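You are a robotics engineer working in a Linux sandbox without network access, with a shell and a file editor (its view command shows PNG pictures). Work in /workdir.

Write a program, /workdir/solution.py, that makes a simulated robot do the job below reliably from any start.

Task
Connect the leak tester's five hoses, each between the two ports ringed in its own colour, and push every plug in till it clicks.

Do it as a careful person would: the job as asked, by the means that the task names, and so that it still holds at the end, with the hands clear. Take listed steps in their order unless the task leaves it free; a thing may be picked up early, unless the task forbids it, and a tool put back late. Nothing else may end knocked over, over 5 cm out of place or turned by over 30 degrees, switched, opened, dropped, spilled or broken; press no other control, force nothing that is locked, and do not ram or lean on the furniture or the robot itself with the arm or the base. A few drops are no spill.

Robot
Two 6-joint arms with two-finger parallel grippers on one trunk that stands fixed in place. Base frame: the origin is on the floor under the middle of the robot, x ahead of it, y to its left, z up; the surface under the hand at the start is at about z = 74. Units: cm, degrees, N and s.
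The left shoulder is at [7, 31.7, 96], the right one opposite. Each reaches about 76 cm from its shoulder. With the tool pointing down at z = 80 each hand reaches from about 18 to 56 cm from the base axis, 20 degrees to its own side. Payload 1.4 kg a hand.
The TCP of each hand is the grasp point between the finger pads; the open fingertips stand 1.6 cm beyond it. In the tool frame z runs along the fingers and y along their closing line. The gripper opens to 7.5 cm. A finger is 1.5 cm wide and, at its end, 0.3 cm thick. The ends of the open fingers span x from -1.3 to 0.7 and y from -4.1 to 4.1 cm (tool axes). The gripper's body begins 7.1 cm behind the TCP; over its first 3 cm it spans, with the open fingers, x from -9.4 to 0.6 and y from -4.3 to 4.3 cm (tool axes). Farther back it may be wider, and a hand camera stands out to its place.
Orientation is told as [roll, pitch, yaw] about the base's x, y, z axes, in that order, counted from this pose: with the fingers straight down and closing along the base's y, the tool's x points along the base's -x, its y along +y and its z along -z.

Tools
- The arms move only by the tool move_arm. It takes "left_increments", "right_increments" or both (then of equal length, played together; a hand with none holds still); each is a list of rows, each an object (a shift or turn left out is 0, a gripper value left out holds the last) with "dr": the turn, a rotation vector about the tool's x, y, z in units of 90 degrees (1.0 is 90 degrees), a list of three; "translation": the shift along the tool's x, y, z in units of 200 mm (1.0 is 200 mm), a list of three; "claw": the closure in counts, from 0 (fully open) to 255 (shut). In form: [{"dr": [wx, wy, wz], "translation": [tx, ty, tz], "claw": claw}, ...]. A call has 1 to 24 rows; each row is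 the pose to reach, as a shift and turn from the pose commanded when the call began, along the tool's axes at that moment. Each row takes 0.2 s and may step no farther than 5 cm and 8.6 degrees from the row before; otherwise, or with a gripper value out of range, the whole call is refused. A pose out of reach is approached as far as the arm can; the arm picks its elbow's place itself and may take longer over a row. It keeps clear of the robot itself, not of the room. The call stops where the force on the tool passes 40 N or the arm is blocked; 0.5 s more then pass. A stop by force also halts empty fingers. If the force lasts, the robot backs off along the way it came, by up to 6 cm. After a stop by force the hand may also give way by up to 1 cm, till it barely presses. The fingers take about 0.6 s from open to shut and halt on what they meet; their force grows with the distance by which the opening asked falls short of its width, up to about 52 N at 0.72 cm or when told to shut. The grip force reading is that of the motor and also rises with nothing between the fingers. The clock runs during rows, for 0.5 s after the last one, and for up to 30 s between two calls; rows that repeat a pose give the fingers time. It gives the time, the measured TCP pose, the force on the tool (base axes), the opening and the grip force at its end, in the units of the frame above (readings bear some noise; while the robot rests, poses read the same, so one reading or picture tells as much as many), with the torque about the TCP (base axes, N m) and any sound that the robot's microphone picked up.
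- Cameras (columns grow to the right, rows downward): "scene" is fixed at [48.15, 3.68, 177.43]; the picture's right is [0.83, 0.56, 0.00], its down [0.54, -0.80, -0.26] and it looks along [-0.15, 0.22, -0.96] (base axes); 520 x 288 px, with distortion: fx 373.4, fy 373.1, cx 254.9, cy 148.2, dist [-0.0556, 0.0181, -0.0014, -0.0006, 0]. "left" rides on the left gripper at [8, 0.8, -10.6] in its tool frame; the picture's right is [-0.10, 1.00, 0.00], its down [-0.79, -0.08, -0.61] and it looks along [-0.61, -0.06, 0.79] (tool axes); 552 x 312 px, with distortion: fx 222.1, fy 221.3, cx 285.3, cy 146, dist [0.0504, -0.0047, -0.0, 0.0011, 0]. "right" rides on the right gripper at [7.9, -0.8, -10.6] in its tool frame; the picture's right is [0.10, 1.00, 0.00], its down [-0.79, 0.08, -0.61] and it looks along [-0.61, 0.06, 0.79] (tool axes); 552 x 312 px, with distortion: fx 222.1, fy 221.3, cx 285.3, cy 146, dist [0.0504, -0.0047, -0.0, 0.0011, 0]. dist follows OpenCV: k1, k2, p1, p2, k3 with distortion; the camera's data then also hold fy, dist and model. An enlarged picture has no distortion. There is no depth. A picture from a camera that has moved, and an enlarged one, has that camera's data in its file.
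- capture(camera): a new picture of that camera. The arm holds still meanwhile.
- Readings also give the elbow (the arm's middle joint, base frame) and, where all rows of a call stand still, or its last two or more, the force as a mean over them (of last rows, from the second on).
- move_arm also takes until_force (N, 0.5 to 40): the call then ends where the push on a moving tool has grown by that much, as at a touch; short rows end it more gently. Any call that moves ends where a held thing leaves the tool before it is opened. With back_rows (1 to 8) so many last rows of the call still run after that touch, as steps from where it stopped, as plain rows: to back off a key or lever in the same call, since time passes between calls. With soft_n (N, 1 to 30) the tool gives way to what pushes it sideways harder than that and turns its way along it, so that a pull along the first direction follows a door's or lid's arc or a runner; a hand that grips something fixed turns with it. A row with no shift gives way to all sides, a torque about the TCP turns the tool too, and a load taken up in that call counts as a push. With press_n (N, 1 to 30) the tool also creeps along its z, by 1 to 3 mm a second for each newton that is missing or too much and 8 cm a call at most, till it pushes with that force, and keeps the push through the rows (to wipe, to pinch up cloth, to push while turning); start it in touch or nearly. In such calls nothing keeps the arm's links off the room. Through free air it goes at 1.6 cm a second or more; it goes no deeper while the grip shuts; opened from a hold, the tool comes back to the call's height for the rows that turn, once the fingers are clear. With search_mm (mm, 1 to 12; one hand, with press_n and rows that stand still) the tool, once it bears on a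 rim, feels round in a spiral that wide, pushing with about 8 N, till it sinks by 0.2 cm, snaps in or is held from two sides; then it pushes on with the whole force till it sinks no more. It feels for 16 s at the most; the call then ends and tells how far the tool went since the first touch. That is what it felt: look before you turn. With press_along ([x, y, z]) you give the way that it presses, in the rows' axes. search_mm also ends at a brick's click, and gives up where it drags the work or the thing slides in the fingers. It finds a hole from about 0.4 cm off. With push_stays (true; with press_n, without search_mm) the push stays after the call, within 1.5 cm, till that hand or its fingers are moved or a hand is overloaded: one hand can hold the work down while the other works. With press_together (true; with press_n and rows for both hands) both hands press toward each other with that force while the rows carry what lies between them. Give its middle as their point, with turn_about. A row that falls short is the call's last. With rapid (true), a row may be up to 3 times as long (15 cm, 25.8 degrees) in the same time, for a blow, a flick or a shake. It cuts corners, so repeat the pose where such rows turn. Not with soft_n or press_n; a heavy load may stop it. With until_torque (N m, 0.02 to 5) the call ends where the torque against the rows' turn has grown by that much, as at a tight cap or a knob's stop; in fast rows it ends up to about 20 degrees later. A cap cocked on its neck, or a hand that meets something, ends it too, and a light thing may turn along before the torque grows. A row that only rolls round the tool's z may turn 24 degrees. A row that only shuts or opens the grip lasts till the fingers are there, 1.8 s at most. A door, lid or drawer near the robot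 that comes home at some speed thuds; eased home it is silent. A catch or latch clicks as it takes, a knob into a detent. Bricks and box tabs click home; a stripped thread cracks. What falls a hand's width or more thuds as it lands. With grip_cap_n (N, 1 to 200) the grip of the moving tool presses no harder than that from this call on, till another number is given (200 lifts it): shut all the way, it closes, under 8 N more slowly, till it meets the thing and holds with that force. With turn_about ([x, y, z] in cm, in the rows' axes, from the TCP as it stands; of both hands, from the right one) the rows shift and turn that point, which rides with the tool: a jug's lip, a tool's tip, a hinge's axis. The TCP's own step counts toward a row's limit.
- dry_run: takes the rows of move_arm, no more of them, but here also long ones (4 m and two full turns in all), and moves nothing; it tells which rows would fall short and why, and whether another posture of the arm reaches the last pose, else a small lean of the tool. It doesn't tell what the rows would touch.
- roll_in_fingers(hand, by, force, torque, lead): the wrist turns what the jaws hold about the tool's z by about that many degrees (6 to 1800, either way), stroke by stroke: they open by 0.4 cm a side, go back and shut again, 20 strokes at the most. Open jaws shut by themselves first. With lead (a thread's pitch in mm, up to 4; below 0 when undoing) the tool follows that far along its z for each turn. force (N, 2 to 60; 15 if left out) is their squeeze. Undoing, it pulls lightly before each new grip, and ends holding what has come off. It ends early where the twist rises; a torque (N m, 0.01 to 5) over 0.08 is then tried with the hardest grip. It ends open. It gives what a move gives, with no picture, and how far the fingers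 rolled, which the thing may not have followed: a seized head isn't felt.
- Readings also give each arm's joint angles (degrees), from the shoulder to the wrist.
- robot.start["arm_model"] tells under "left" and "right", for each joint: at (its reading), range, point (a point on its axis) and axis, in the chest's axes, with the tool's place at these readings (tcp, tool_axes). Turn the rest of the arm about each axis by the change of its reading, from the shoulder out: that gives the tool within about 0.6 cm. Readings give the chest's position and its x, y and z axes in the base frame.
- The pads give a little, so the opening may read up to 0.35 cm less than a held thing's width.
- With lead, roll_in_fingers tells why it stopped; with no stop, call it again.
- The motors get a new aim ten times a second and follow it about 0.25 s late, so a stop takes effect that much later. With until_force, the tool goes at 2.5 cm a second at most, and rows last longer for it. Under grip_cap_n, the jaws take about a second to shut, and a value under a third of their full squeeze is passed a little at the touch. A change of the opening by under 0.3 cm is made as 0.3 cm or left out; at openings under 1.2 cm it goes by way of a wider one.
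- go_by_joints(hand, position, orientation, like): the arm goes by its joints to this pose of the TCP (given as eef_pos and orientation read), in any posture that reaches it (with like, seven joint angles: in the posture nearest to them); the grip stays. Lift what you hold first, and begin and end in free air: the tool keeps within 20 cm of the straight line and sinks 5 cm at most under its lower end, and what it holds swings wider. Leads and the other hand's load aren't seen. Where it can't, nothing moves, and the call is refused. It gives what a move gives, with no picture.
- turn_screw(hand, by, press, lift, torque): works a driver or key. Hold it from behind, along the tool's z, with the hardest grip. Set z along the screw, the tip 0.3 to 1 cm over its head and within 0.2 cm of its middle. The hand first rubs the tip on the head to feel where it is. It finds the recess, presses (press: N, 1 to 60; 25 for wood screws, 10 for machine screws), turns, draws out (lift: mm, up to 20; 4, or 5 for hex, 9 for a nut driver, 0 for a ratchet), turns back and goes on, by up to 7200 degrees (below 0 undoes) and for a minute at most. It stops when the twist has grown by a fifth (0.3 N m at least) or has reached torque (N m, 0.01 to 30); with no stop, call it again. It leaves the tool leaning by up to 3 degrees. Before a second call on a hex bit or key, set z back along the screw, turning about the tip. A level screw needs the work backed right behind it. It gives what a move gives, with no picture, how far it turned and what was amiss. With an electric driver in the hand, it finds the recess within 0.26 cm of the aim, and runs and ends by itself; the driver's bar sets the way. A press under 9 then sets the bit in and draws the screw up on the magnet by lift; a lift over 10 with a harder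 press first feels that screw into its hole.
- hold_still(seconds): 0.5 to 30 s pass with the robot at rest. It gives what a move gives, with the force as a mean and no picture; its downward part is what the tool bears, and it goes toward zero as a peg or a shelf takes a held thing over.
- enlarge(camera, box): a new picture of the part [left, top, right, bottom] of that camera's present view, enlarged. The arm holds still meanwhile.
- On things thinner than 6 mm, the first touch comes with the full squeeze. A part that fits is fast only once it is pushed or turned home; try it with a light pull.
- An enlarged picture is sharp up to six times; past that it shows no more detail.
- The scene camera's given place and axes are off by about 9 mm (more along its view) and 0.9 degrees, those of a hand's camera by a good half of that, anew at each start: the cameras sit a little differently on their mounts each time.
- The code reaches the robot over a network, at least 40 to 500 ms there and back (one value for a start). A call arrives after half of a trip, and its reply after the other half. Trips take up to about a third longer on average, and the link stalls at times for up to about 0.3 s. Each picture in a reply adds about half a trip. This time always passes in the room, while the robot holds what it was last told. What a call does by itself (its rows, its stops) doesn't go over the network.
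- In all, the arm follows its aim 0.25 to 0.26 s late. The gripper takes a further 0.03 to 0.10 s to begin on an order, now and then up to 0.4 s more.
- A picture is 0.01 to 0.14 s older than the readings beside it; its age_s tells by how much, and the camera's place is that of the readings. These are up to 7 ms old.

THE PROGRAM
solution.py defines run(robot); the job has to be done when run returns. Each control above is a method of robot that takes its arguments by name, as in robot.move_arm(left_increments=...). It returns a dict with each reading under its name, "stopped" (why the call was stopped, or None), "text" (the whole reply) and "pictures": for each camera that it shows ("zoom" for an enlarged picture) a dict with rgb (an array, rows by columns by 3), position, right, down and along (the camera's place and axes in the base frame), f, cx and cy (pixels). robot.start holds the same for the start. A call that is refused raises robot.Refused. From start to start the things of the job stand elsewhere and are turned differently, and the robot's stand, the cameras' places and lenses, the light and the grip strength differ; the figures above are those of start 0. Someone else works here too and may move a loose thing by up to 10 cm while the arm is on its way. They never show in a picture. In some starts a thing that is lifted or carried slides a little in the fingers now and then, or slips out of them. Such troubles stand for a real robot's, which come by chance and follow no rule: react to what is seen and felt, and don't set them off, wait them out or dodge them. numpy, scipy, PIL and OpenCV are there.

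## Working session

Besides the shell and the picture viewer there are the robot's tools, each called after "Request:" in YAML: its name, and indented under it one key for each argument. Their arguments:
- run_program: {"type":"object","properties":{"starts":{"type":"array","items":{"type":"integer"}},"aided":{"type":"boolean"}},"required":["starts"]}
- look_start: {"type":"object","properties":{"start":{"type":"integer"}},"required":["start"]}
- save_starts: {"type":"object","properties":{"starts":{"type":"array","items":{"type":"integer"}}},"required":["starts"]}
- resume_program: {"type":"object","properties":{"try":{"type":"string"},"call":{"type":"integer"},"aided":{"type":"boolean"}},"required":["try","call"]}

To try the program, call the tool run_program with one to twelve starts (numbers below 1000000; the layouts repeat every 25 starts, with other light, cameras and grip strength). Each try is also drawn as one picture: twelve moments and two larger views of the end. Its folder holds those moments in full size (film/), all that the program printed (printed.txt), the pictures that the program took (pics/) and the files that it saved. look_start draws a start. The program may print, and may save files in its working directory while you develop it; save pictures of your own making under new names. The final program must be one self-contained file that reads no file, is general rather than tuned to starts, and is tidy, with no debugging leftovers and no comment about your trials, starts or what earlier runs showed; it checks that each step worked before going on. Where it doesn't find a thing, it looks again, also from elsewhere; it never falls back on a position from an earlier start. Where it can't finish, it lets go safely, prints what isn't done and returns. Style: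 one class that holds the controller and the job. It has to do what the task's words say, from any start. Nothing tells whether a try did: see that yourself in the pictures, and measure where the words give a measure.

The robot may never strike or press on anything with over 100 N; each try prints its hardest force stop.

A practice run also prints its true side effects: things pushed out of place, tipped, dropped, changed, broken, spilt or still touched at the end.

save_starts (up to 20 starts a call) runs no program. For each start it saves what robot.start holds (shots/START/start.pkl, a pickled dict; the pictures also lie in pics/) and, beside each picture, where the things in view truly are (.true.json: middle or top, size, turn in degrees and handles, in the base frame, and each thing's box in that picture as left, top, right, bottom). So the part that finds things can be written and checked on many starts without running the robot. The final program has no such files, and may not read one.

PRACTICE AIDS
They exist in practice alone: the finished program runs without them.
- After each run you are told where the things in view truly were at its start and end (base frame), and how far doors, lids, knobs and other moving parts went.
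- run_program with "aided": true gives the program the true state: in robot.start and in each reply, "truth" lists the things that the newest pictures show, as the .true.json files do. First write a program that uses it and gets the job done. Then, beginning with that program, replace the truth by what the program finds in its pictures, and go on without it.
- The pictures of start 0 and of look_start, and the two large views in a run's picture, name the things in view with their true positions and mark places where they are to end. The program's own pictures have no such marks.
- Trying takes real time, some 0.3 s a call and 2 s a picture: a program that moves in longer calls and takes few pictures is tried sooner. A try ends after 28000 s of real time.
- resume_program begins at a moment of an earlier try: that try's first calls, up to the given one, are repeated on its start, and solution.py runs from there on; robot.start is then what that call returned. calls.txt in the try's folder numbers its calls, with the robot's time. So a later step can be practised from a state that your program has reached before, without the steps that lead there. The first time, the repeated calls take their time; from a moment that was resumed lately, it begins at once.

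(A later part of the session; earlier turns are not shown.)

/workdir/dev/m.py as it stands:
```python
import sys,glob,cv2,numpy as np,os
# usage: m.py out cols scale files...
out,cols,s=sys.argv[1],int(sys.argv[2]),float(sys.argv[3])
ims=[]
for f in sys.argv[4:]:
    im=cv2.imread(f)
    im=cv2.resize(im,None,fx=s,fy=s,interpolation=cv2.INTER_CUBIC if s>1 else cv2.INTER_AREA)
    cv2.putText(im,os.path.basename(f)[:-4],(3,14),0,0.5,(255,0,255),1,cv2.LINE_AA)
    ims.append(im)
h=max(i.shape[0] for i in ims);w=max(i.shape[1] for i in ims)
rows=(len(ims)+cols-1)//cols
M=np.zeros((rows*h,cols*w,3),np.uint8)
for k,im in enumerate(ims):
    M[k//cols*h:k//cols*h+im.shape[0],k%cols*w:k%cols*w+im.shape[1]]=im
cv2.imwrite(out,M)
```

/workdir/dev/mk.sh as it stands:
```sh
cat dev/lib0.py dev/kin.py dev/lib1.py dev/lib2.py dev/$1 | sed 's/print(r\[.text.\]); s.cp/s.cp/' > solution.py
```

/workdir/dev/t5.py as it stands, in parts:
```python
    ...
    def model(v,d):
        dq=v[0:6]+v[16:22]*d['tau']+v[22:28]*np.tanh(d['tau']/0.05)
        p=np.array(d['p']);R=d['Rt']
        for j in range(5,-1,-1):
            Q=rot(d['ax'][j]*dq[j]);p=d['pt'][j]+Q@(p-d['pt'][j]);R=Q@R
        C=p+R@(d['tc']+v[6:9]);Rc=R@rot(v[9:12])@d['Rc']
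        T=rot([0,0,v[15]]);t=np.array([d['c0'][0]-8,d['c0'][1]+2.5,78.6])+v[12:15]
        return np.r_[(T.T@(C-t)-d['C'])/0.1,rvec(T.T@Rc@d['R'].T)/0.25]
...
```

View /workdir/tmp/a.png

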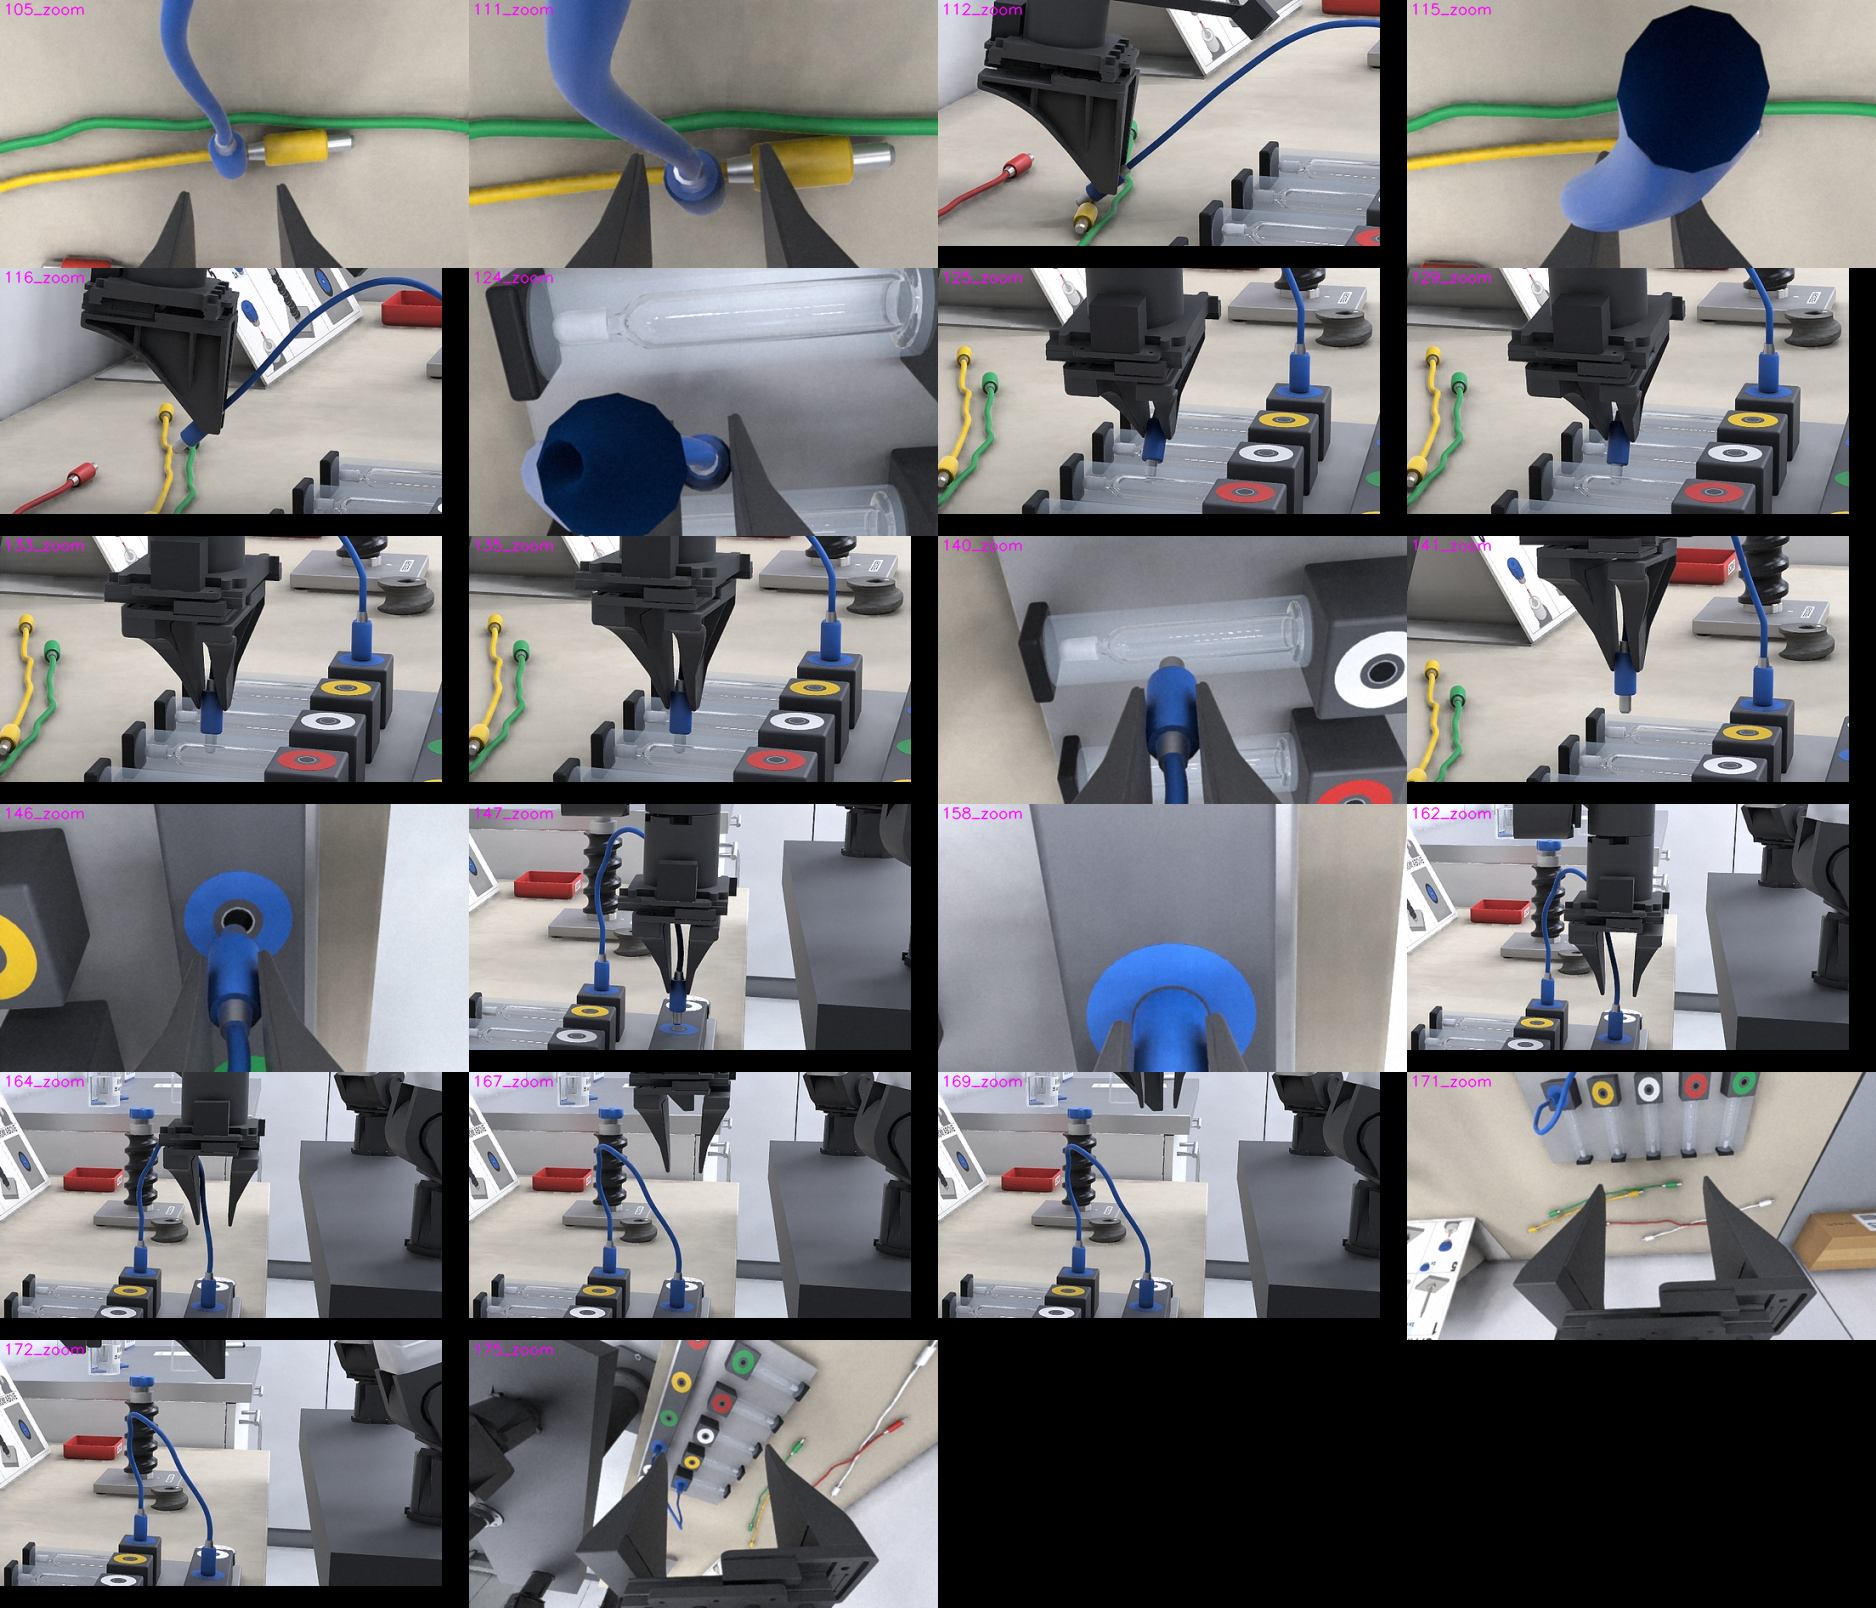

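```bash
cd /workdir; python3 - <<'E'
import pickle,numpy as np
np.set_printoptions(precision=3,suppress=True,linewidth=150)
for st in (0,8):
  s=pickle.load(open(f'shots/{st}/start.pkl','rb'))
  for h in ('left','right'):
    m=s['arm_model'][h]
    print(st,h,{k:np.array(v).tolist() for k,v in m.items()})
print([k for k in s],{k:(v if k!='rgb' else v.shape) for k,v in s['pictures']['left'].items()})
for st in range(25):
  s=pickle.load(open(f'shots/{st}/start.pkl','rb'));print(st,s['left_eef_pos'],s['left_orientation'],s['right_eef_pos'],s['right_orientation'],s['left_opening'],s['chest position'])
E
python3 dev/t12.py
```

```text
0 left {'at': [-59.5, 2.25, 0.0, 92.73, 84.63, 90.54, -59.4], 'range': [[-148.0, 173.0], [-88.0, 118.0], [0.0, 0.0], [2.0, 175.0], [-88.0, 88.0], [2.0, 178.0], [-118.0, 118.0]], 'point': [[6.0, 30.0, -4.09], [7.02, 31.72, 0.0], [7.02, 31.72, 0.0], [7.54, 32.61, 26.38], [20.2, 54.09, 30.23], [22.22, 57.54, 22.86], [20.2, 54.17, 19.3]], 'axis': [[0.0, 0.0, -1.0], [-0.8616, 0.5076, 0.0], [0.0, 0.0, 0.0], [-0.8616, 0.5076, 0.0], [-0.8616, 0.5076, 0.0], [0.5076, 0.8616, 0.0068], [0.0046, -0.0106, 0.9999]], 'slides': [False, False, False, False, False, False, False], 'tcp': [15.74, 54.3, 6.22], 'tool_axes': [[-1.0, -0.0018, 0.0046], [-0.0018, 0.9999, 0.0106], [-0.0046, 0.0106, -0.9999]]}
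0 right {'at': [53.52, 36.04, 0.0, 58.65, 84.68, 89.48, 53.31], 'range': [[-148.0, 173.0], [-88.0, 118.0], [0.0, 0.0], [2.0, 175.0], [-88.0, 88.0], [2.0, 178.0], [-118.0, 118.0]], 'point': [[6.0, -30.0, -4.09], [7.19, -28.39, 0.0], [7.19, -28.39, 0.0], [16.42, -15.9, 21.35], [31.23, 4.13, 25.32], [33.63, 7.37, 17.97], [31.28, 4.24, 14.4]], 'axis': [[0.0, 0.0, 1.0], [-0.8041, 0.5945, 0.0], [0.0, 0.0, 0.0], [-0.8041, 0.5945, 0.0], [-0.8041, 0.5945, 0.0], [-0.5945, -0.804, -0.011], [-0.0007, 0.0143, -0.9999]], 'slides': [False, False, False, False, False, False, False], 'tcp': [26.87, 4.41, 1.3], 'tool_axes': [[-1.0, -0.0039, 0.0007], [-0.0038, 0.9999, 0.0143], [-0.0007, 0.0143, -0.9999]]}
8 left {'at': [50.18, 29.14, 0.0, 69.76, 80.77, 90.33, 49.97], 'range': [[-148.0, 173.0], [-88.0, 118.0], [0.0, 0.0], [2.0, 175.0], [-88.0, 88.0], [2.0, 178.0], [-118.0, 118.0]], 'point': [[6.0, 30.0, -4.09], [7.28, 28.46, 0.0], [7.28, 28.46, 0.0], [15.51, 18.59, 23.06], [31.6, -0.72, 25.2], [34.16, -3.78, 17.82], [31.66, -0.75, 14.27]], 'axis': [[0.0, 0.0, -1.0], [0.7681, 0.6403, 0.0], [0.0, 0.0, 0.0], [0.7681, 0.6403, 0.0], [0.7681, 0.6403, 0.0], [0.6403, -0.7681, 0.0058], [-0.0081, 0.0008, 1.0]], 'slides': [False, False, False, False, False, False, False], 'tcp': [27.37, -0.74, 1.13], 'tool_axes': [[-1.0, 0.0037, -0.0081], [0.0037, 1.0, -0.0008], [0.0081, -0.0008, -1.0]]}
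8 right {'at': [2.79, -3.81, 0.0, 104.56, 79.23, 89.58, 2.65], 'range': [[-148.0, 173.0], [-88.0, 118.0], [0.0, 0.0], [2.0, 175.0], [-88.0, 88.0], [2.0, 178.0], [-118.0, 118.0]], 'point': [[6.0, -30.0, -4.09], [8.0, -29.9, 0.0], [8.0, -29.9, 0.0], [6.24, -29.99, 26.34], [31.4, -28.76, 27.67], [35.35, -28.57, 20.27], [31.41, -28.74, 16.74]], 'axis': [[0.0, 0.0, 1.0], [-0.0487, 0.9988, 0.0], [0.0, 0.0, 0.0], [-0.0487, 0.9988, 0.0], [-0.0487, 0.9988, 0.0], [-0.9988, -0.0487, -0.0005], [0.0001, 0.0073, -1.0]], 'slides': [False, False, False, False, False, False, False], 'tcp': [27.01, -28.65, 3.64], 'tool_axes': [[-1.0, -0.0024, -0.0002], [-0.0024, 1.0, 0.0073], [0.0001, 0.0073, -1.0]]}
['stopped', 'text', 'clock', 'left_eef_pos', 'left_orientation', 'left_ft_force', 'left_wrist_torque', 'left_opening', 'left_gripper_force', 'left_joint angles', 'left_elbow', 'right_eef_pos', 'right_orientation', 'right_ft_force', 'right_wrist_torque', 'right_opening', 'right_gripper_force', 'right_joint angles', 'right_elbow', 'chest position', 'chest axes', 'pictures', 'arm_model'] {'position': array([ 19.25,   0.15, 107.59]), 'right': array([0.103, 0.995, 0.   ]), 'down': array([ 0.782, -0.081,  0.618]), 'along': array([ 0.615, -0.064, -0.786]), 'f': 222.1, 'cx': 285.3, 'cy': 146.0, 'fy': 221.3, 'dist': array([ 0.05 , -0.005, -0.   ,  0.001,  0.   ]), 'model': 'radial', 'age_s': 0.029, 'rgb': (312, 552, 3)}
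0 [15.73, 54.3, 102.22] [0.6, 0.3, 0.1] [26.85, 4.4, 97.29] [0.8, 0.0, 0.2] 7.5 [0.0, -0.0, 96.01]
1 [15.86, 54.83, 101.81] [0.2, 0.1, 0.3] [27.29, 1.78, 97.0] [0.0, -0.4, 0.2] 7.49 [0.01, 0.01, 95.99]
2 [27.16, 32.32, 96.99] [0.1, -0.2, 0.0] [27.24, 0.47, 97.12] [0.6, 0.0, 0.2] 7.5 [-0.01, -0.01, 96.0]
3 [23.18, 35.68, 96.91] [0.5, 0.3, -0.5] [26.96, 4.28, 97.08] [0.1, -0.3, 0.3] 7.5 [-0.0, -0.01, 95.99]
4 [29.12, 33.8, 102.53] [-0.3, -0.4, -0.6] [31.59, -34.74, 96.63] [-0.6, 0.4, -0.2] 7.5 [0.01, 0.0, 96.0]
5 [26.22, 32.18, 96.95] [-0.3, 0.1, -0.5] [27.38, 2.16, 97.29] [0.4, -0.8, 0.2] 7.49 [-0.01, -0.0, 95.98]
6 [27.48, 33.94, 100.42] [-0.2, 0.1, -0.7] [26.87, 4.87, 97.05] [0.0, -0.3, 0.3] 7.51 [-0.0, -0.02, 96.0]
7 [15.76, 53.72, 97.0] [0.7, 0.3, 0.1] [27.16, 0.68, 97.1] [0.4, 0.2, 0.3] 7.5 [0.01, 0.01, 96.0]
8 [27.38, -0.75, 97.13] [0.0, -0.5, -0.2] [27.02, -28.64, 99.64] [0.4, 0.0, 0.1] 7.5 [-0.01, 0.01, 96.0]
9 [28.36, 42.65, 96.99] [0.2, 0.2, 0.2] [31.62, -34.7, 96.69] [-0.4, 0.4, -0.2] 7.51 [0.01, 0.01, 95.99]
10 [26.86, 34.95, 96.97] [0.3, -0.1, -0.6] [27.29, 1.98, 97.21] [0.2, -0.4, 0.2] 7.52 [-0.01, 0.01, 96.0]
11 [30.88, 37.99, 96.81] [0.6, 0.2, 0.2] [25.61, -29.96, 101.94] [0.3, -0.6, 0.4] 7.49 [-0.01, 0.01, 96.03]
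12 [29.22, 36.23, 96.96] [0.0, 0.0, -0.5] [27.14, 0.92, 97.24] [0.6, 0.1, 0.5] 7.5 [-0.0, -0.01, 95.99]
13 [29.88, 40.22, 97.04] [0.4, -0.2, -0.6] [31.6, -34.74, 96.59] [-0.6, 0.4, -0.2] 7.5 [0.02, 0.01, 96.0]
14 [27.34, 34.4, 96.97] [0.4, 0.3, -0.5] [31.67, -34.71, 96.72] [-0.4, 0.2, -0.2] 7.5 [-0.0, 0.01, 96.0]
15 [29.48, 31.14, 101.7] [-0.4, -0.1, -0.6] [31.61, -34.77, 96.54] [-0.5, 0.4, -0.1] 7.5 [0.01, -0.01, 96.0]
16 [15.87, 54.68, 96.95] [0.3, 0.4, 0.2] [26.86, 4.3, 97.12] [0.6, 0.2, 0.2] 7.5 [-0.01, 0.0, 96.01]
17 [26.58, 34.33, 101.8] [-0.2, 0.1, -0.5] [27.09, 3.69, 97.27] [0.2, -0.5, 0.3] 7.51 [-0.0, -0.0, 96.0]
18 [30.74, 38.01, 96.86] [0.5, 0.5, 0.1] [28.19, -27.47, 96.99] [0.5, 0.1, -0.1] 7.49 [0.01, 0.0, 96.0]
19 [23.92, 34.84, 96.93] [-0.4, -0.1, -0.6] [27.1, 4.17, 97.27] [0.4, -0.6, 0.2] 7.51 [0.01, 0.0, 95.98]
20 [30.76, 37.95, 96.9] [0.6, 0.4, 0.2] [18.85, -52.62, 101.15] [-1.0, 0.1, 0.0] 7.5 [-0.0, 0.01, 95.99]
21 [28.44, 35.15, 100.79] [0.1, 0.7, -0.5] [27.03, 3.13, 97.27] [0.7, 0.0, 0.2] 7.51 [0.0, -0.02, 96.01]
22 [30.24, 35.97, 102.03] [-0.4, -0.1, -0.6] [27.34, 0.35, 97.18] [0.1, -0.5, 0.2] 7.49 [-0.01, -0.0, 96.01]
23 [30.09, 34.17, 99.44] [0.5, -0.2, -0.5] [27.46, 4.89, 96.83] [1.5, -1.4, 0.1] 7.5 [0.01, -0.01, 96.01]
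24 [24.89, 37.44, 96.89] [0.1, 0.4, -0.3] [27.39, 0.92, 97.18] [0.2, -0.6, 0.1] 7.5 [0.01, 0.01, 96.0]
0 []
1 [('white', 59, [59, 70]), ('yellow', 62, [63, 66])]
2 [('red', 61, [61, 67]), ('white', 64, [65, 68])]
3 []
4 [('red', 61, [63, 65]), ('white', 60, [60, 66])]
5 []
6 [('yellow', 60, [61, 63])]
7 [('white', 59, [60, 64])]
8 [('red', 58, [58, 69]), ('white', 60, [59, 74]), ('yellow', 67, [67, 70])]
9 [('raised', 'red', [50.6, 52.6, 75.8], 98)]
10 []
11 [('red', 59, [58, 70]), ('white', 66, [66, 75]), ('yellow', 59, [60, 63])]
12 [('white', 58, [59, 64])]
13 [('red', 60, [62, 63]), ('white', 64, [65, 68]), ('yellow', 58, [58, 68])]
14 [('red', 60, [62, 63]), ('white', 67, [68, 71])]
15 [('white', 64, [65, 67])]
16 []
17 []
18 [('red', 58, [58, 69]), ('white', 63, [62, 72]), ('yellow', 66, [67, 69])]
19 [('white', 58, [61, 61]), ('yellow', 55, [57, 59])]
20 [('white', 71, [72, 74]), ('yellow', 59, [59, 66])]
21 []
22 []
23 [('yellow', 57, [57, 63])]
24 []
```

```bash
cd /workdir; python3 dev/m.py tmp/b.png 2 1.7 runs/015_start2/pics/111_zoom.png runs/015_start2/pics/140_zoom.png runs/015_start2/pics/141_zoom.png runs/015_start2/pics/146_zoom.png
```

```text
(no output)
```

View /workdir/tmp/b.png

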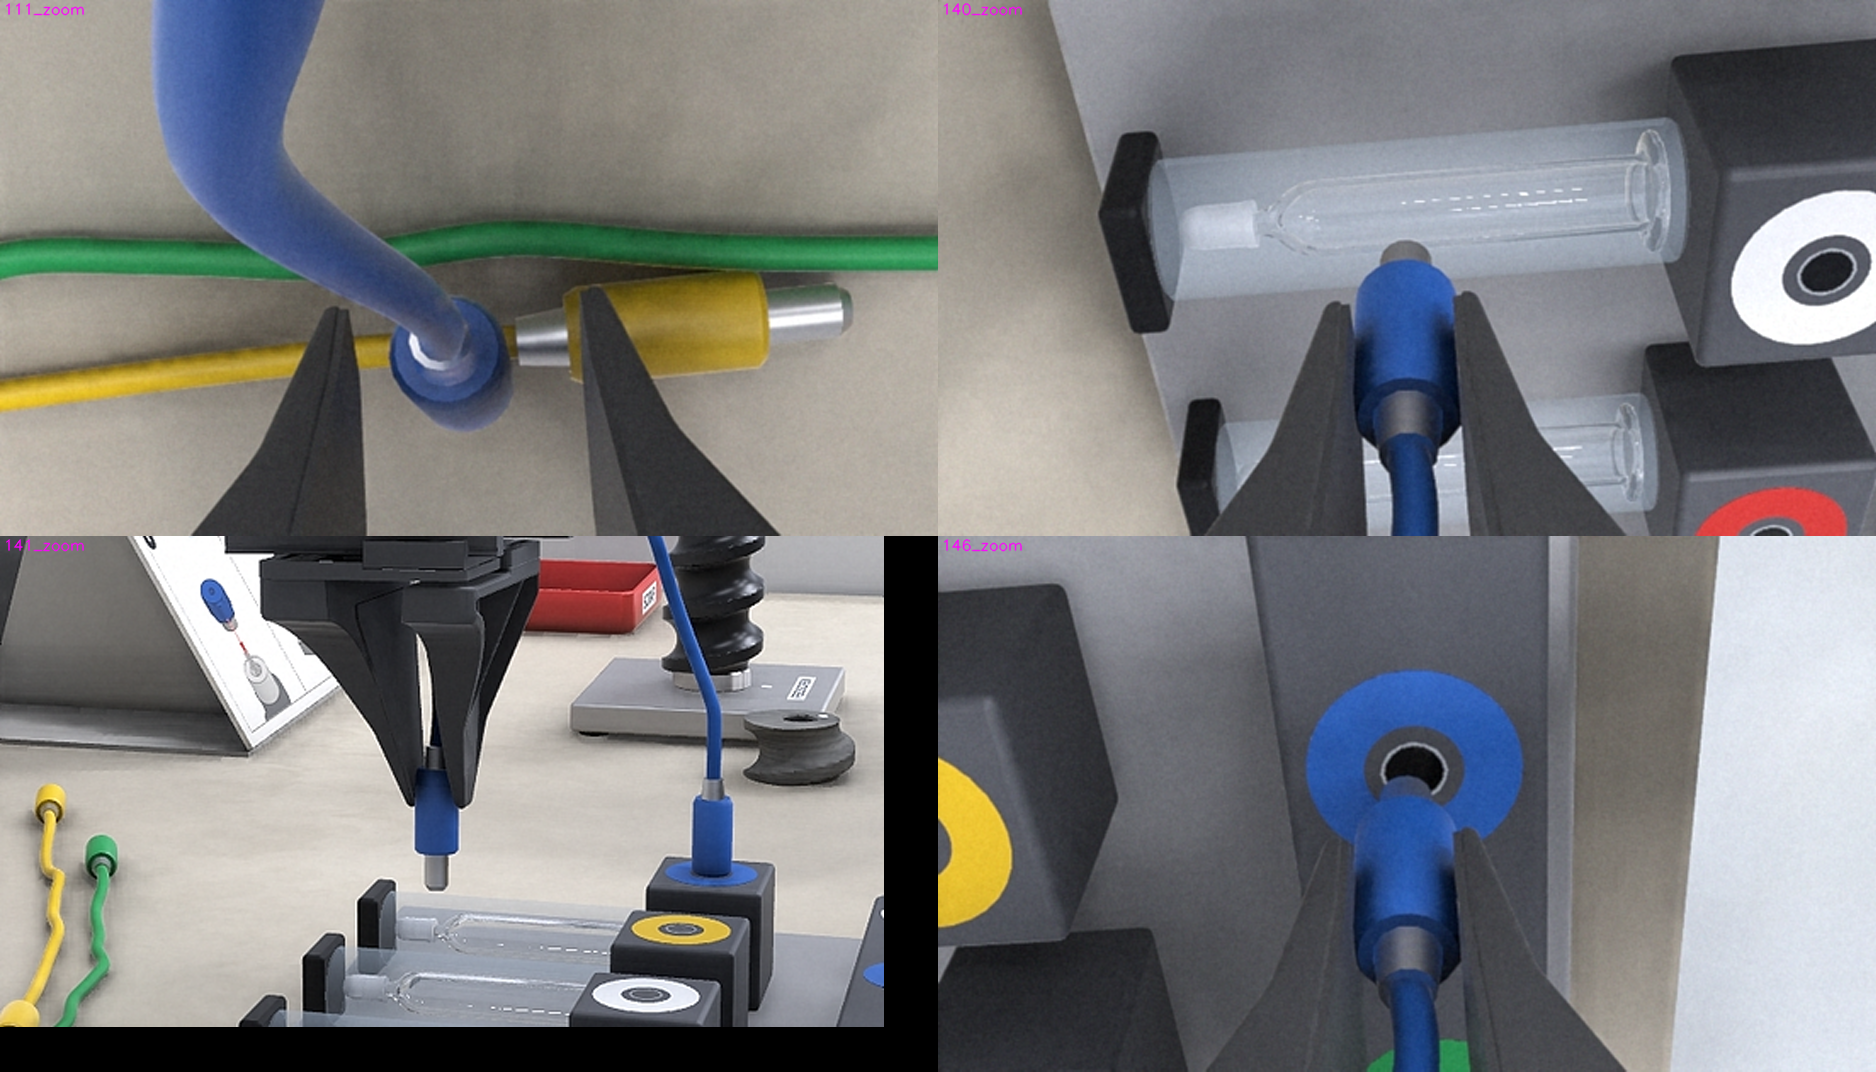

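```bash
mkdir -p /workdir/dev/old && cd /workdir/dev && mv e*.py t[0-9]*.py lib*.py kin.py rings.py mk.sh old/ && cat > geo.py <<'E'
"""Connects the five hoses of a leak tester, each between the two ports of its colour.

Lengths are in cm, angles in degrees, forces in N. A hand's attitude is told by
its heading (the way that its camera side faces), its tilt (fingers towards the
heading) and its roll (fingers to the side).
"""
from itertools import product
from math import acos, asin, atan2, cos, degrees, radians, sin
from types import SimpleNamespace

import cv2
import numpy as np
from scipy import ndimage
from scipy.optimize import least_squares
from scipy.spatial.transform import Rotation

UP = np.array([0., 0., 1.])
TOOL_DOWN = np.diag([-1., 1., -1.])


# ---------------------------------------------------------------- geometry

def norm(v):
    return float(np.sqrt(np.dot(v, v)))


def unit(v):
    return np.asarray(v, float) / max(norm(v), 1e-9)


def cross(a, b):
    return np.array([a[1] * b[2] - a[2] * b[1], a[2] * b[0] - a[0] * b[2], a[0] * b[1] - a[1] * b[0]])


def wrap(angle):
    return (angle + 180) % 360 - 180


def turn(axis, angle):
    """Rotation about a unit axis."""
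    x, y, z = axis
    skew = np.array([[0, -z, y], [z, 0, -x], [-y, x, 0]])
    return np.eye(3) + sin(radians(angle)) * skew + (1 - cos(radians(angle))) * skew @ skew


def from_vector(v):
    return turn(unit(v), norm(v))


def to_vector(rotation):
    return Rotation.from_matrix(rotation).as_rotvec(degrees=True)


def orthonormal(columns):
    u, _, v = np.linalg.svd(np.array(columns, float).T)
    return u @ v


def swing(axis, a, b):
    """Signed angle about an axis from a to b."""
    return degrees(atan2(axis @ cross(a, b), a @ b - (a @ axis) * (b @ axis)))


def level(heading):
    return np.array([cos(radians(heading)), sin(radians(heading)), 0.])


def bearing(v):
    return degrees(atan2(v[1], v[0]))


def attitude(heading, tilt=0., roll=0.):
    """Tool axes; the roll is about the level line of the heading."""
    ahead = level(heading)
    upright = np.stack([ahead, cross(-UP, ahead), -UP], 1)
    return turn(ahead, roll) @ upright @ turn((0, 1, 0), tilt)


# -------------------------------------------------------------- kinematics

def make_arm(model, chest):
    """Geometry of one arm at the joint readings of its model."""
    joints = [j for j, axis in enumerate(model['axis']) if any(axis)]
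    at, limits, points, axes = (np.array(model[key], float)[joints] for key in ('at', 'range', 'point', 'axis'))
    axes /= np.linalg.norm(axes, axis=1)[:, None]
    points += chest
    upper, fore = points[2] - points[1], points[3] - points[2]
    bend = swing(axes[1], upper, fore)
    limits[2, 0] = at[2] - bend + 6
    return SimpleNamespace(at=at, limits=limits, points=points, axes=axes, upper=upper, fore=fore, bend=bend,
                           wrist=points[5] + axes[5] * ((points[4] - points[5]) @ axes[5]),
                           tcp=np.array(model['tcp']) + chest, tool=orthonormal(model['tool_axes']))


def forward(arm, q):
    """TCP, tool axes, joint axes and points on them at the joint angles q."""
    rotation, shift, axes, points = np.eye(3), np.zeros(3), [], []
    for axis, point, angle in zip(arm.axes, arm.points, q - arm.at):
        axes.append(rotation @ axis)
        points.append(rotation @ point + shift)
        rotation = rotation @ turn(axis, angle)
        shift = points[-1] - rotation @ point
    return rotation @ arm.tcp + shift, rotation @ arm.tool, np.array(axes), np.array(points)


def inverse(arm, p, R):
    """Joint angles for a pose; out of reach, the elbow comes out straight."""
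    axes, points, pitch_axis = arm.axes, arm.points, arm.axes[1]
    whole = R @ arm.tool.T
    wrist = p + whole @ (arm.wrist - arm.tcp)
    pan = swing(axes[0], arm.wrist - points[0], wrist - points[0])
    undo = turn(axes[0], -pan)
    wrist, whole = points[0] + undo @ (wrist - points[0]), undo @ whole
    last = whole @ axes[5]
    side = degrees(asin(np.clip(last @ pitch_axis, -1, 1)) - asin(axes[5] @ pitch_axis))
    side *= np.sign(pitch_axis @ cross(axes[4], axes[5]))
    pitch = swing(pitch_axis, turn(axes[4], side) @ axes[5], last)
    lead = turn(pitch_axis, pitch)
    spin = swing(axes[5], arm.tool[:, 0], (lead @ turn(axes[4], side)).T @ whole @ arm.tool[:, 0])
    span = wrist - lead @ (arm.wrist - points[3]) - points[1]
    a, b = norm(arm.upper), norm(arm.fore)
    elbow = degrees(acos(np.clip((span @ span - a * a - b * b) / (2 * a * b), -1, 1))) - arm.bend
    shoulder = swing(pitch_axis, arm.upper + turn(pitch_axis, elbow) @ arm.fore, span)
    return wrap(arm.at + [pan, shoulder, elbow, pitch - shoulder - elbow, side, spin])


def joint_margin(arm, q):
    return float(np.minimum(q - arm.limits[:, 0], arm.limits[:, 1] - q).min())
E
cat > x1.py <<'E'
import pickle
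np.set_printoptions(precision=2, suppress=True, linewidth=170)
def run(robot):
    st = robot.start; out = open('log.txt', 'w')
    side = 'left'
    arm = make_arm(st['arm_model'][side], np.array([0, 0, 96.]))
    def pose(r): return np.array(r[side + '_eef_pos']), Rotation.from_euler('xyz', r[side + '_orientation'], degrees=True).as_matrix() @ TOOL_DOWN
    S = SimpleNamespace()
    def sync(p, R):
        r = robot.go_by_joints(hand=side, position=list(p), orientation=list(Rotation.from_matrix(R @ TOOL_DOWN).as_euler('xyz', degrees=True)))
        S.p, S.R = p, R; rep('sync', r); print(r['text'][:0], [l for l in r['text'].split('\n') if not l.startswith(('left', 'right', 'chest', 'clock', 'truth'))], file=out)
    def rep(tag, r):
        q = inverse(arm, *pose(r)); print(tag, r['clock'], 'lag', inverse(arm, S.p, S.R) - q, 'moved', q - getattr(S, 'q', q), file=out); S.q = q
    def drive(q, n=1):
        q0 = inverse(arm, S.p, S.R); rows = []
        for k in range(n):
            p, R = forward(arm, q0 + (q - q0) * (k + 1) / n)[:2]
            rows.append(dict(dr=list(to_vector(S.R.T @ R) / 90), translation=list(S.R.T @ (p - S.p) / 20)))
        r = robot.move_arm(**{side + '_increments': rows}); S.p, S.R = p, R; rep('drive', r)
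    sync(*pose(st))
    sync(np.array([34, 34, 92.]), attitude(180, 0))
    q = inverse(arm, S.p, S.R); drive(q)
    for d in (2, 2.2, 2.4, 2.5, 2.0, 1.5, 1.2, 1.0, .8, .6, .4, .2, 0, -2, -2.1, -2.3, -1.5, -1, -.5, 0): drive(q + d)
    sync(S.p, S.R)
    q = inverse(arm, np.array([54, 30, 88.]), attitude(120, 0)); drive(q, 12)
    for d in (2, 2.2, 2.4, 2.5, 2.0, 1.5, 1.2, 1.0, .8, .6, .4, .2, 0, -2, -2.1, -2.3, -1.5, -1, -.5, 0): drive(q + d)
    out.close()
E
cat geo.py x1.py > ../solution.py; cd ..; python3 - <<'E'
import sys,pickle,time;sys.path.insert(0,'dev')
from geo import *
for st,h in ((0,'left'),(0,'right'),(8,'right'),(20,'right')):
    arm=make_arm(pickle.load(open(f'shots/{st}/start.pkl','rb'))['arm_model'][h],np.array([0,0,96.]))
    e=[];t=time.time()
    for i in range(200):
        q=np.random.uniform([-60,-20,25,-60,40,-115],[60,80,130,85,140,115])
        p,R=forward(arm,q)[:2];q2=inverse(arm,p,R);p2,R2=forward(arm,q2)[:2];e.append([norm(p-p2),norm(to_vector(R.T@R2)),abs(q-q2).max()])
    print(np.median(e,0),np.percentile(e,90,0),time.time()-t,arm.limits[2])
print(attitude(180),attitude(180,20)[:,2],attitude(90,0,20)[:,2])
E
```

```text
[1.64069712e-03 2.90107400e-11 4.43574193e-03] [2.47447210e-03 5.39298459e-11 1.45999312e-02] 0.06658411026000977 [ 19.74548466 175.        ]
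[1.94526164e-03 1.29251985e-07 4.21388409e-03] [2.84420233e-03 3.81992184e-07 1.36206589e-02] 0.06703424453735352 [ 19.73792319 175.        ]
[3.24934090e-03 2.47264701e-08 5.87982648e-03] [5.83412900e-03 5.85240674e-08 1.92287756e-02] 0.06792950630187988 [ 19.75462586 175.        ]
[1.73042773e-03 6.14861396e-08 4.39101569e-03] [2.89724082e-03 1.21026367e-07 1.46941118e-02] 0.06542325019836426 [ 19.75817922 175.        ]
[[-1.0000000e+00  1.2246468e-16  0.0000000e+00]
 [ 1.2246468e-16  1.0000000e+00  0.0000000e+00]
 [ 0.0000000e+00  0.0000000e+00 -1.0000000e+00]] [-3.42020143e-01  4.18853874e-17 -9.39692621e-01] [-3.42020143e-01  2.09426937e-17 -9.39692621e-01]
```

Request:
run_program:
  starts: [2,13]
  aided: true

```text
start 2: the program ran to its end; ended at 44 s after 45 calls; force stops 0; side effects: none; picture: runs/022_start2/film.png
truly, at the start (base frame, cm): blue hose middle [51.1, 45.2, 74.4]; blue plug middle [51.8, 61.5, 74.7], turned 178.0 degrees; blue plug middle [50.6, 28.9, 74.7], turned -1.0 degrees; red hose middle [67.5, 36.1, 74.7]; red plug middle [69.6, 52.3, 74.7], turned -13.0 degrees; red plug middle [66.6, 19.8, 74.7], turned -179.0 degrees; white hose middle [67.7, 47.8, 74.4]; white plug middle [61.8, 63.1, 74.7], turned 19.0 degrees; white plug middle [73.5, 32.6, 74.7], turned -159.0 degrees; green hose middle [57.2, 23.4, 74.4]; green plug middle [54.6, 39.5, 74.7], turned 4.0 degrees; green plug middle [61.8, 7.8, 74.7], turned -159.0 degrees; yellow hose middle [61.9, 14.9, 74.4]; yellow plug middle [56.8, 30.4, 74.7], turned -162.0 degrees; yellow plug middle [67.6, -0.4, 74.7], turned 20.0 degrees; leak tester middle [35.2, 33.7, 76.8], turned -90.0 degrees
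truly, at the end (base frame, cm): blue hose middle [51.1, 45.2, 74.4]; blue plug middle [51.8, 61.5, 74.7], turned 178.0 degrees; blue plug middle [50.6, 28.9, 74.7], turned -1.0 degrees; red hose middle [67.5, 36.1, 74.7]; red plug middle [69.6, 52.3, 74.7], turned -13.0 degrees; red plug middle [66.6, 19.8, 74.7], turned -179.0 degrees; white hose middle [67.7, 47.8, 74.4]; white plug middle [61.8, 63.1, 74.7], turned 19.0 degrees; white plug middle [73.5, 32.6, 74.7], turned -159.0 degrees; green hose middle [57.2, 23.4, 74.4]; green plug middle [54.6, 39.5, 74.7], turned 4.0 degrees; green plug middle [61.8, 7.8, 74.7], turned -159.0 degrees; yellow hose middle [61.9, 14.9, 74.4]; yellow plug middle [56.8, 30.4, 74.7], turned -162.0 degrees; yellow plug middle [67.6, -0.4, 74.7], turned 20.0 degrees; leak tester middle [35.2, 33.7, 76.8], turned -90.0 degrees

start 13: the program ran to its end; ended at 46 s after 45 calls; force stops 0; side effects: none; picture: runs/022_start13/film.png
truly, at the start (base frame, cm): blue hose middle [50.5, 40.6, 74.4]; blue plug middle [50.8, 56.8, 74.7], turned -1.0 degrees; blue plug middle [50.2, 24.2, 74.7], turned 178.0 degrees; red hose middle [63.3, 47.8, 74.4]; red plug middle [57.8, 63.2, 74.7], turned 20.0 degrees; red plug middle [68.8, 32.5, 74.7], turned -161.0 degrees; white hose middle [68.7, 43.6, 74.4]; white plug middle [63.8, 59.2, 74.7], turned 18.0 degrees; white plug middle [73.6, 28.1, 74.7], turned -167.0 degrees; green hose middle [50.5, 0.8, 74.4]; green plug middle [54.6, 16.6, 74.7], turned -14.0 degrees; green plug middle [46.3, -15.0, 74.7], turned 161.0 degrees; yellow hose middle [64.9, 12.8, 74.4]; yellow plug middle [64.3, 29.1, 74.7], turned 2.0 degrees; yellow plug middle [65.5,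 -3.5, 74.7], turned -178.0 degrees; hand nut middle [40.8, -29.2, 90.9], turned -90.0 degrees
truly, at the end (base frame, cm): blue hose middle [50.5, 40.6, 74.4]; blue plug middle [50.8, 56.8, 74.7], turned -1.0 degrees; blue plug middle [50.2, 24.2, 74.7], turned 178.0 degrees; red hose middle [63.3, 47.8, 74.4]; red plug middle [57.8, 63.2, 74.7], turned 20.0 degrees; red plug middle [68.8, 32.5, 74.7], turned -161.0 degrees; white hose middle [68.7, 43.6, 74.4]; white plug middle [63.8, 59.2, 74.7], turned 18.0 degrees; white plug middle [73.6, 28.1, 74.7], turned -167.0 degrees; green hose middle [50.5, 0.8, 74.4]; green plug middle [54.6, 16.6, 74.7], turned -14.0 degrees; green plug middle [46.3, -15.0, 74.7], turned 161.0 degrees; yellow hose middle [64.9, 12.8, 74.4]; yellow plug middle [64.3, 29.1, 74.7], turned 2.0 degrees; yellow plug middle [65.5, -3.5, 74.7], turned -178.0 degrees; hand nut middle [40.8, -29.2, 90.9], turned -90.0 degrees
```

```bash
cd /workdir; ls runs | tail -2; cat runs/022_start2/log.txt; tail -22 runs/022_start13/log.txt
```

```text
022_start13
022_start2
sync 0.8 lag [ 0.02 -0.    0.    0.    0.    0.02] moved [0. 0. 0. 0. 0. 0.]
 []
sync 1.9 lag [-0.16  0.85 -0.66  0.22 -0.05 -0.16] moved [-1.72 15.94 -6.15 -9.99 -0.03 -1.72]
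 []
drive 2.9 lag [-0.19  0.52 -0.5   0.29 -0.06 -0.19] moved [ 0.03  0.33 -0.16 -0.07  0.01  0.03]
drive 3.8 lag [ 0.1   0.51  0.39  0.14  0.26 -0.02] moved [1.72 2.01 1.11 2.15 1.68 1.83]
drive 4.7 lag [0.29 0.33 0.56 0.04 0.5  0.17] moved [ 0.01  0.38  0.04  0.29 -0.04  0.01]
drive 5.6 lag [0.3  0.41 0.32 0.03 0.25 0.18] moved [0.19 0.12 0.44 0.21 0.45 0.19]
drive 6.5 lag [0.31 0.46 0.43 0.07 0.35 0.19] moved [ 0.09  0.05 -0.01  0.06 -0.    0.09]
drive 7.4 lag [-0.09 -0.08  0.01 -0.27 -0.14 -0.21] moved [-0.1   0.04 -0.08 -0.16 -0.01 -0.1 ]
drive 8.3 lag [-0.35 -0.44 -0.35 -0.49 -0.12 -0.48] moved [-0.23 -0.14 -0.14 -0.28 -0.53 -0.24]
drive 9.2 lag [ 0.01 -0.59 -0.23 -0.27 -0.18 -0.11] moved [-0.66 -0.15 -0.42 -0.52 -0.24 -0.67]
drive 10.1 lag [-0.08 -0.72 -0.06 -0.4  -0.43 -0.2 ] moved [-0.11 -0.08 -0.36 -0.07  0.06 -0.11]
drive 11.1 lag [-0.12 -0.89 -0.12 -0.3  -0.19 -0.24] moved [-0.16 -0.03 -0.14 -0.29 -0.44 -0.16]
drive 12.0 lag [-0.23 -0.98 -0.04 -0.29 -0.44 -0.34] moved [-0.09 -0.11 -0.28 -0.21  0.04 -0.1 ]
drive 12.9 lag [-0.17 -1.03 -0.12 -0.2  -0.18 -0.37] moved [-0.27 -0.15 -0.11 -0.29 -0.45 -0.17]
drive 13.8 lag [-0.31 -0.89 -0.35 -0.11 -0.41 -0.61] moved [-0.06 -0.34  0.02 -0.29  0.03  0.04]
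drive 14.7 lag [-0.2  -0.55 -0.37  0.04 -0.21 -0.2 ] moved [-0.31 -0.54 -0.17 -0.35 -0.41 -0.61]
drive 15.6 lag [-0.39 -0.83 -0.26 -0.09 -0.38 -0.62] moved [-1.81 -1.71 -2.11 -1.87 -1.83 -1.58]
drive 16.7 lag [-0.48 -0.79 -0.26  0.05 -0.36 -0.31] moved [-0.01 -0.15 -0.1  -0.24 -0.11 -0.41]
drive 17.6 lag [-0.44 -0.67 -0.18  0.05 -0.53 -0.39] moved [-0.24 -0.32 -0.28 -0.21 -0.04 -0.12]
drive 18.6 lag [0.06 0.05 0.61 0.16 0.13 0.22] moved [0.31 0.08 0.01 0.69 0.14 0.19]
drive 19.4 lag [0.15 0.46 0.5  0.21 0.23 0.43] moved [0.41 0.08 0.61 0.46 0.4  0.29]
drive 20.4 lag [0.31 0.26 0.6  0.05 0.34 0.3 ] moved [0.34 0.7  0.4  0.66 0.39 0.62]
drive 21.3 lag [0.28 0.62 0.11 0.33 0.34 0.38] moved [0.52 0.14 0.99 0.22 0.5  0.42]
sync 22.2 lag [0.16 0.42 0.17 0.17 0.3  0.36] moved [ 0.13  0.2  -0.06  0.16  0.04  0.03]
 []
drive 25.3 lag [ 0.19  1.77 -2.77  1.81 -0.07 -0.21] moved [ 11.34  47.85 -67.97  20.08   0.37 -48.05]
drive 26.2 lag [ 0.42  1.17 -1.97  3.27  0.36  0.42] moved [1.77 2.6  1.19 0.54 1.57 1.37]
drive 27.2 lag [ 0.52  1.16 -1.44  3.37  0.42  0.61] moved [ 0.1   0.2  -0.33  0.1   0.14  0.01]
drive 28.1 lag [ 0.29  0.91 -1.17  3.85  0.34  0.47] moved [ 0.43  0.46 -0.07 -0.28  0.28  0.34]
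drive 29.0 lag [ 0.22  0.64 -1.26  3.63  0.1   0.34] moved [0.17 0.37 0.2  0.32 0.33 0.23]
drive 29.9 lag [-0.03  0.56 -0.53  3.71 -0.06  0.01] moved [-0.24 -0.42 -1.24 -0.58 -0.33 -0.17]
drive 30.9 lag [-0.13 -0.34  0.53  3.02 -0.28 -0.05] moved [-0.41  0.4  -1.56  0.19 -0.28 -0.44]
drive 32.2 lag [ 0.11 -0.64 -0.46  2.69 -0.07  0.07] moved [-0.53 -0.    0.7   0.02 -0.51 -0.41]
drive 33.1 lag [-0.11 -0.01 -2.01  2.35 -0.17 -0.07] moved [ 0.02 -0.83  1.34  0.15 -0.1  -0.06]
drive 34.0 lag [-0.16  0.15 -1.45  2.43 -0.14 -0.17] moved [-0.15 -0.36 -0.76 -0.28 -0.23 -0.1 ]
drive 34.9 lag [-0.22  0.05 -0.28  2.54 -0.25 -0.32] moved [-0.13 -0.1  -1.37 -0.31 -0.09 -0.06]
drive 35.8 lag [-0.19 -0.14 -0.52  1.9  -0.24 -0.39] moved [-0.23 -0.01  0.04  0.44 -0.21 -0.13]
drive 36.7 lag [-0.09  0.21 -0.41  2.15 -0.13 -0.39] moved [-0.3  -0.55 -0.32 -0.45 -0.3  -0.2 ]
drive 37.6 lag [-0.17 -0.05  0.15  2.04 -0.25 -0.18] moved [-0.12  0.06 -0.75 -0.08 -0.08 -0.41]
drive 38.5 lag [-0.04 -0.68 -0.37  0.48 -0.36 -0.25] moved [-2.13 -1.38 -1.48 -0.44 -1.89 -1.93]
drive 39.4 lag [-0.01 -0.3   0.26  0.9  -0.09  0.03] moved [-0.13 -0.47 -0.73 -0.52 -0.37 -0.38]
drive 40.3 lag [-0.07 -0.48  1.49  0.68 -0.24 -0.16] moved [-0.14 -0.02 -1.43  0.02 -0.05 -0.01]
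drive 41.3 lag [ 0.35 -0.13  0.03  1.02  0.15  0.33] moved [0.39 0.45 2.26 0.46 0.42 0.31]
drive 42.2 lag [0.39 0.34 0.43 1.65 0.39 0.48] moved [ 0.46  0.03  0.1  -0.12  0.26  0.35]
drive 43.1 lag [0.29 0.07 0.12 1.32 0.27 0.53] moved [0.6  0.77 0.8  0.82 0.62 0.46]
drive 44.1 lag [0.24 0.46 0.07 2.11 0.15 0.2 ] moved [ 0.56  0.11  0.56 -0.28  0.62  0.83]
 []
drive 26.1 lag [ 0.14  0.13  0.51  2.67  0.02 -0.5 ] moved [ 11.41  49.44 -71.19  19.33   0.2  -47.84]
drive 27.0 lag [-0.07  0.55 -0.44  3.86  0.26  0.09] moved [2.21 1.57 2.94 0.81 1.76 1.41]
drive 28.0 lag [ 0.05  0.49 -1.71  3.73  0.49  0.32] moved [ 0.08  0.27  1.48  0.33 -0.03 -0.03]
drive 29.0 lag [ 0.15  0.55 -0.35  3.88  0.35  0.35] moved [ 0.1   0.14 -1.17  0.05  0.34  0.16]
drive 29.9 lag [ 0.2   0.71 -1.63  4.08  0.48  0.44] moved [ 0.05 -0.06  1.38 -0.11 -0.03  0.01]
drive 30.9 lag [-0.05  0.22  0.26  3.88  0.1   0.02] moved [-0.24 -0.01 -2.39 -0.29 -0.13 -0.07]
drive 31.9 lag [-0.25  0.03 -0.81  3.6  -0.13 -0.18] moved [-0.3  -0.31  0.57 -0.22 -0.27 -0.3 ]
drive 33.1 lag [-0.24 -0.64  1.19  3.56 -0.15 -0.32] moved [-0.32  0.37 -2.29 -0.26 -0.27 -0.16]
drive 34.1 lag [-0.32 -0.72 -0.09  3.01 -0.27 -0.53] moved [-0.12 -0.13  1.08  0.35 -0.08  0.  ]
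drive 35.0 lag [-0.23 -0.45  0.04  2.69 -0.22 -0.53] moved [-0.28 -0.46 -0.33  0.12 -0.25 -0.2 ]
drive 36.0 lag [-0.34 -0.8   1.    2.86 -0.4  -0.23] moved [-0.09  0.15 -1.16 -0.36 -0.02 -0.5 ]
drive 37.1 lag [-0.33 -0.77  0.57  2.88 -0.27 -0.32] moved [-0.22 -0.24  0.23 -0.23 -0.33 -0.11]
drive 38.1 lag [-0.22 -0.83  0.26  2.19 -0.27 -0.42] moved [-0.3  -0.14  0.11  0.49 -0.21 -0.1 ]
drive 39.0 lag [-0.2  -0.9   0.32  2.01 -0.39 -0.5 ] moved [-0.22 -0.14 -0.26 -0.02 -0.08 -0.12]
drive 40.1 lag [ 0.25  0.55 -2.84  1.59 -0.15 -0.07] moved [-2.45 -3.45  1.16 -1.58 -2.24 -2.44]
drive 41.1 lag [ 0.16  0.62 -0.25  1.01 -0.2  -0.14] moved [-0.01 -0.17 -2.69  0.48 -0.05 -0.03]
drive 42.0 lag [ 0.02  0.4  -2.15  1.42 -0.27 -0.1 ] moved [-0.06  0.02  1.71 -0.61 -0.13 -0.24]
drive 43.1 lag [ 0.41  0.97 -1.82  1.16  0.31  0.43] moved [0.4  0.22 0.47 1.06 0.22 0.27]
drive 44.1 lag [ 0.45  0.43 -0.51  1.63  0.37  0.7 ] moved [ 0.47  1.04 -0.81  0.03  0.44  0.23]
drive 45.1 lag [ 0.39  0.55 -0.23  2.11  0.38  0.39] moved [0.55 0.38 0.21 0.02 0.49 0.8 ]
drive 46.0 lag [ 0.32  0.59 -0.55  2.1   0.49  0.49] moved [0.58 0.47 0.82 0.51 0.39 0.41]
```

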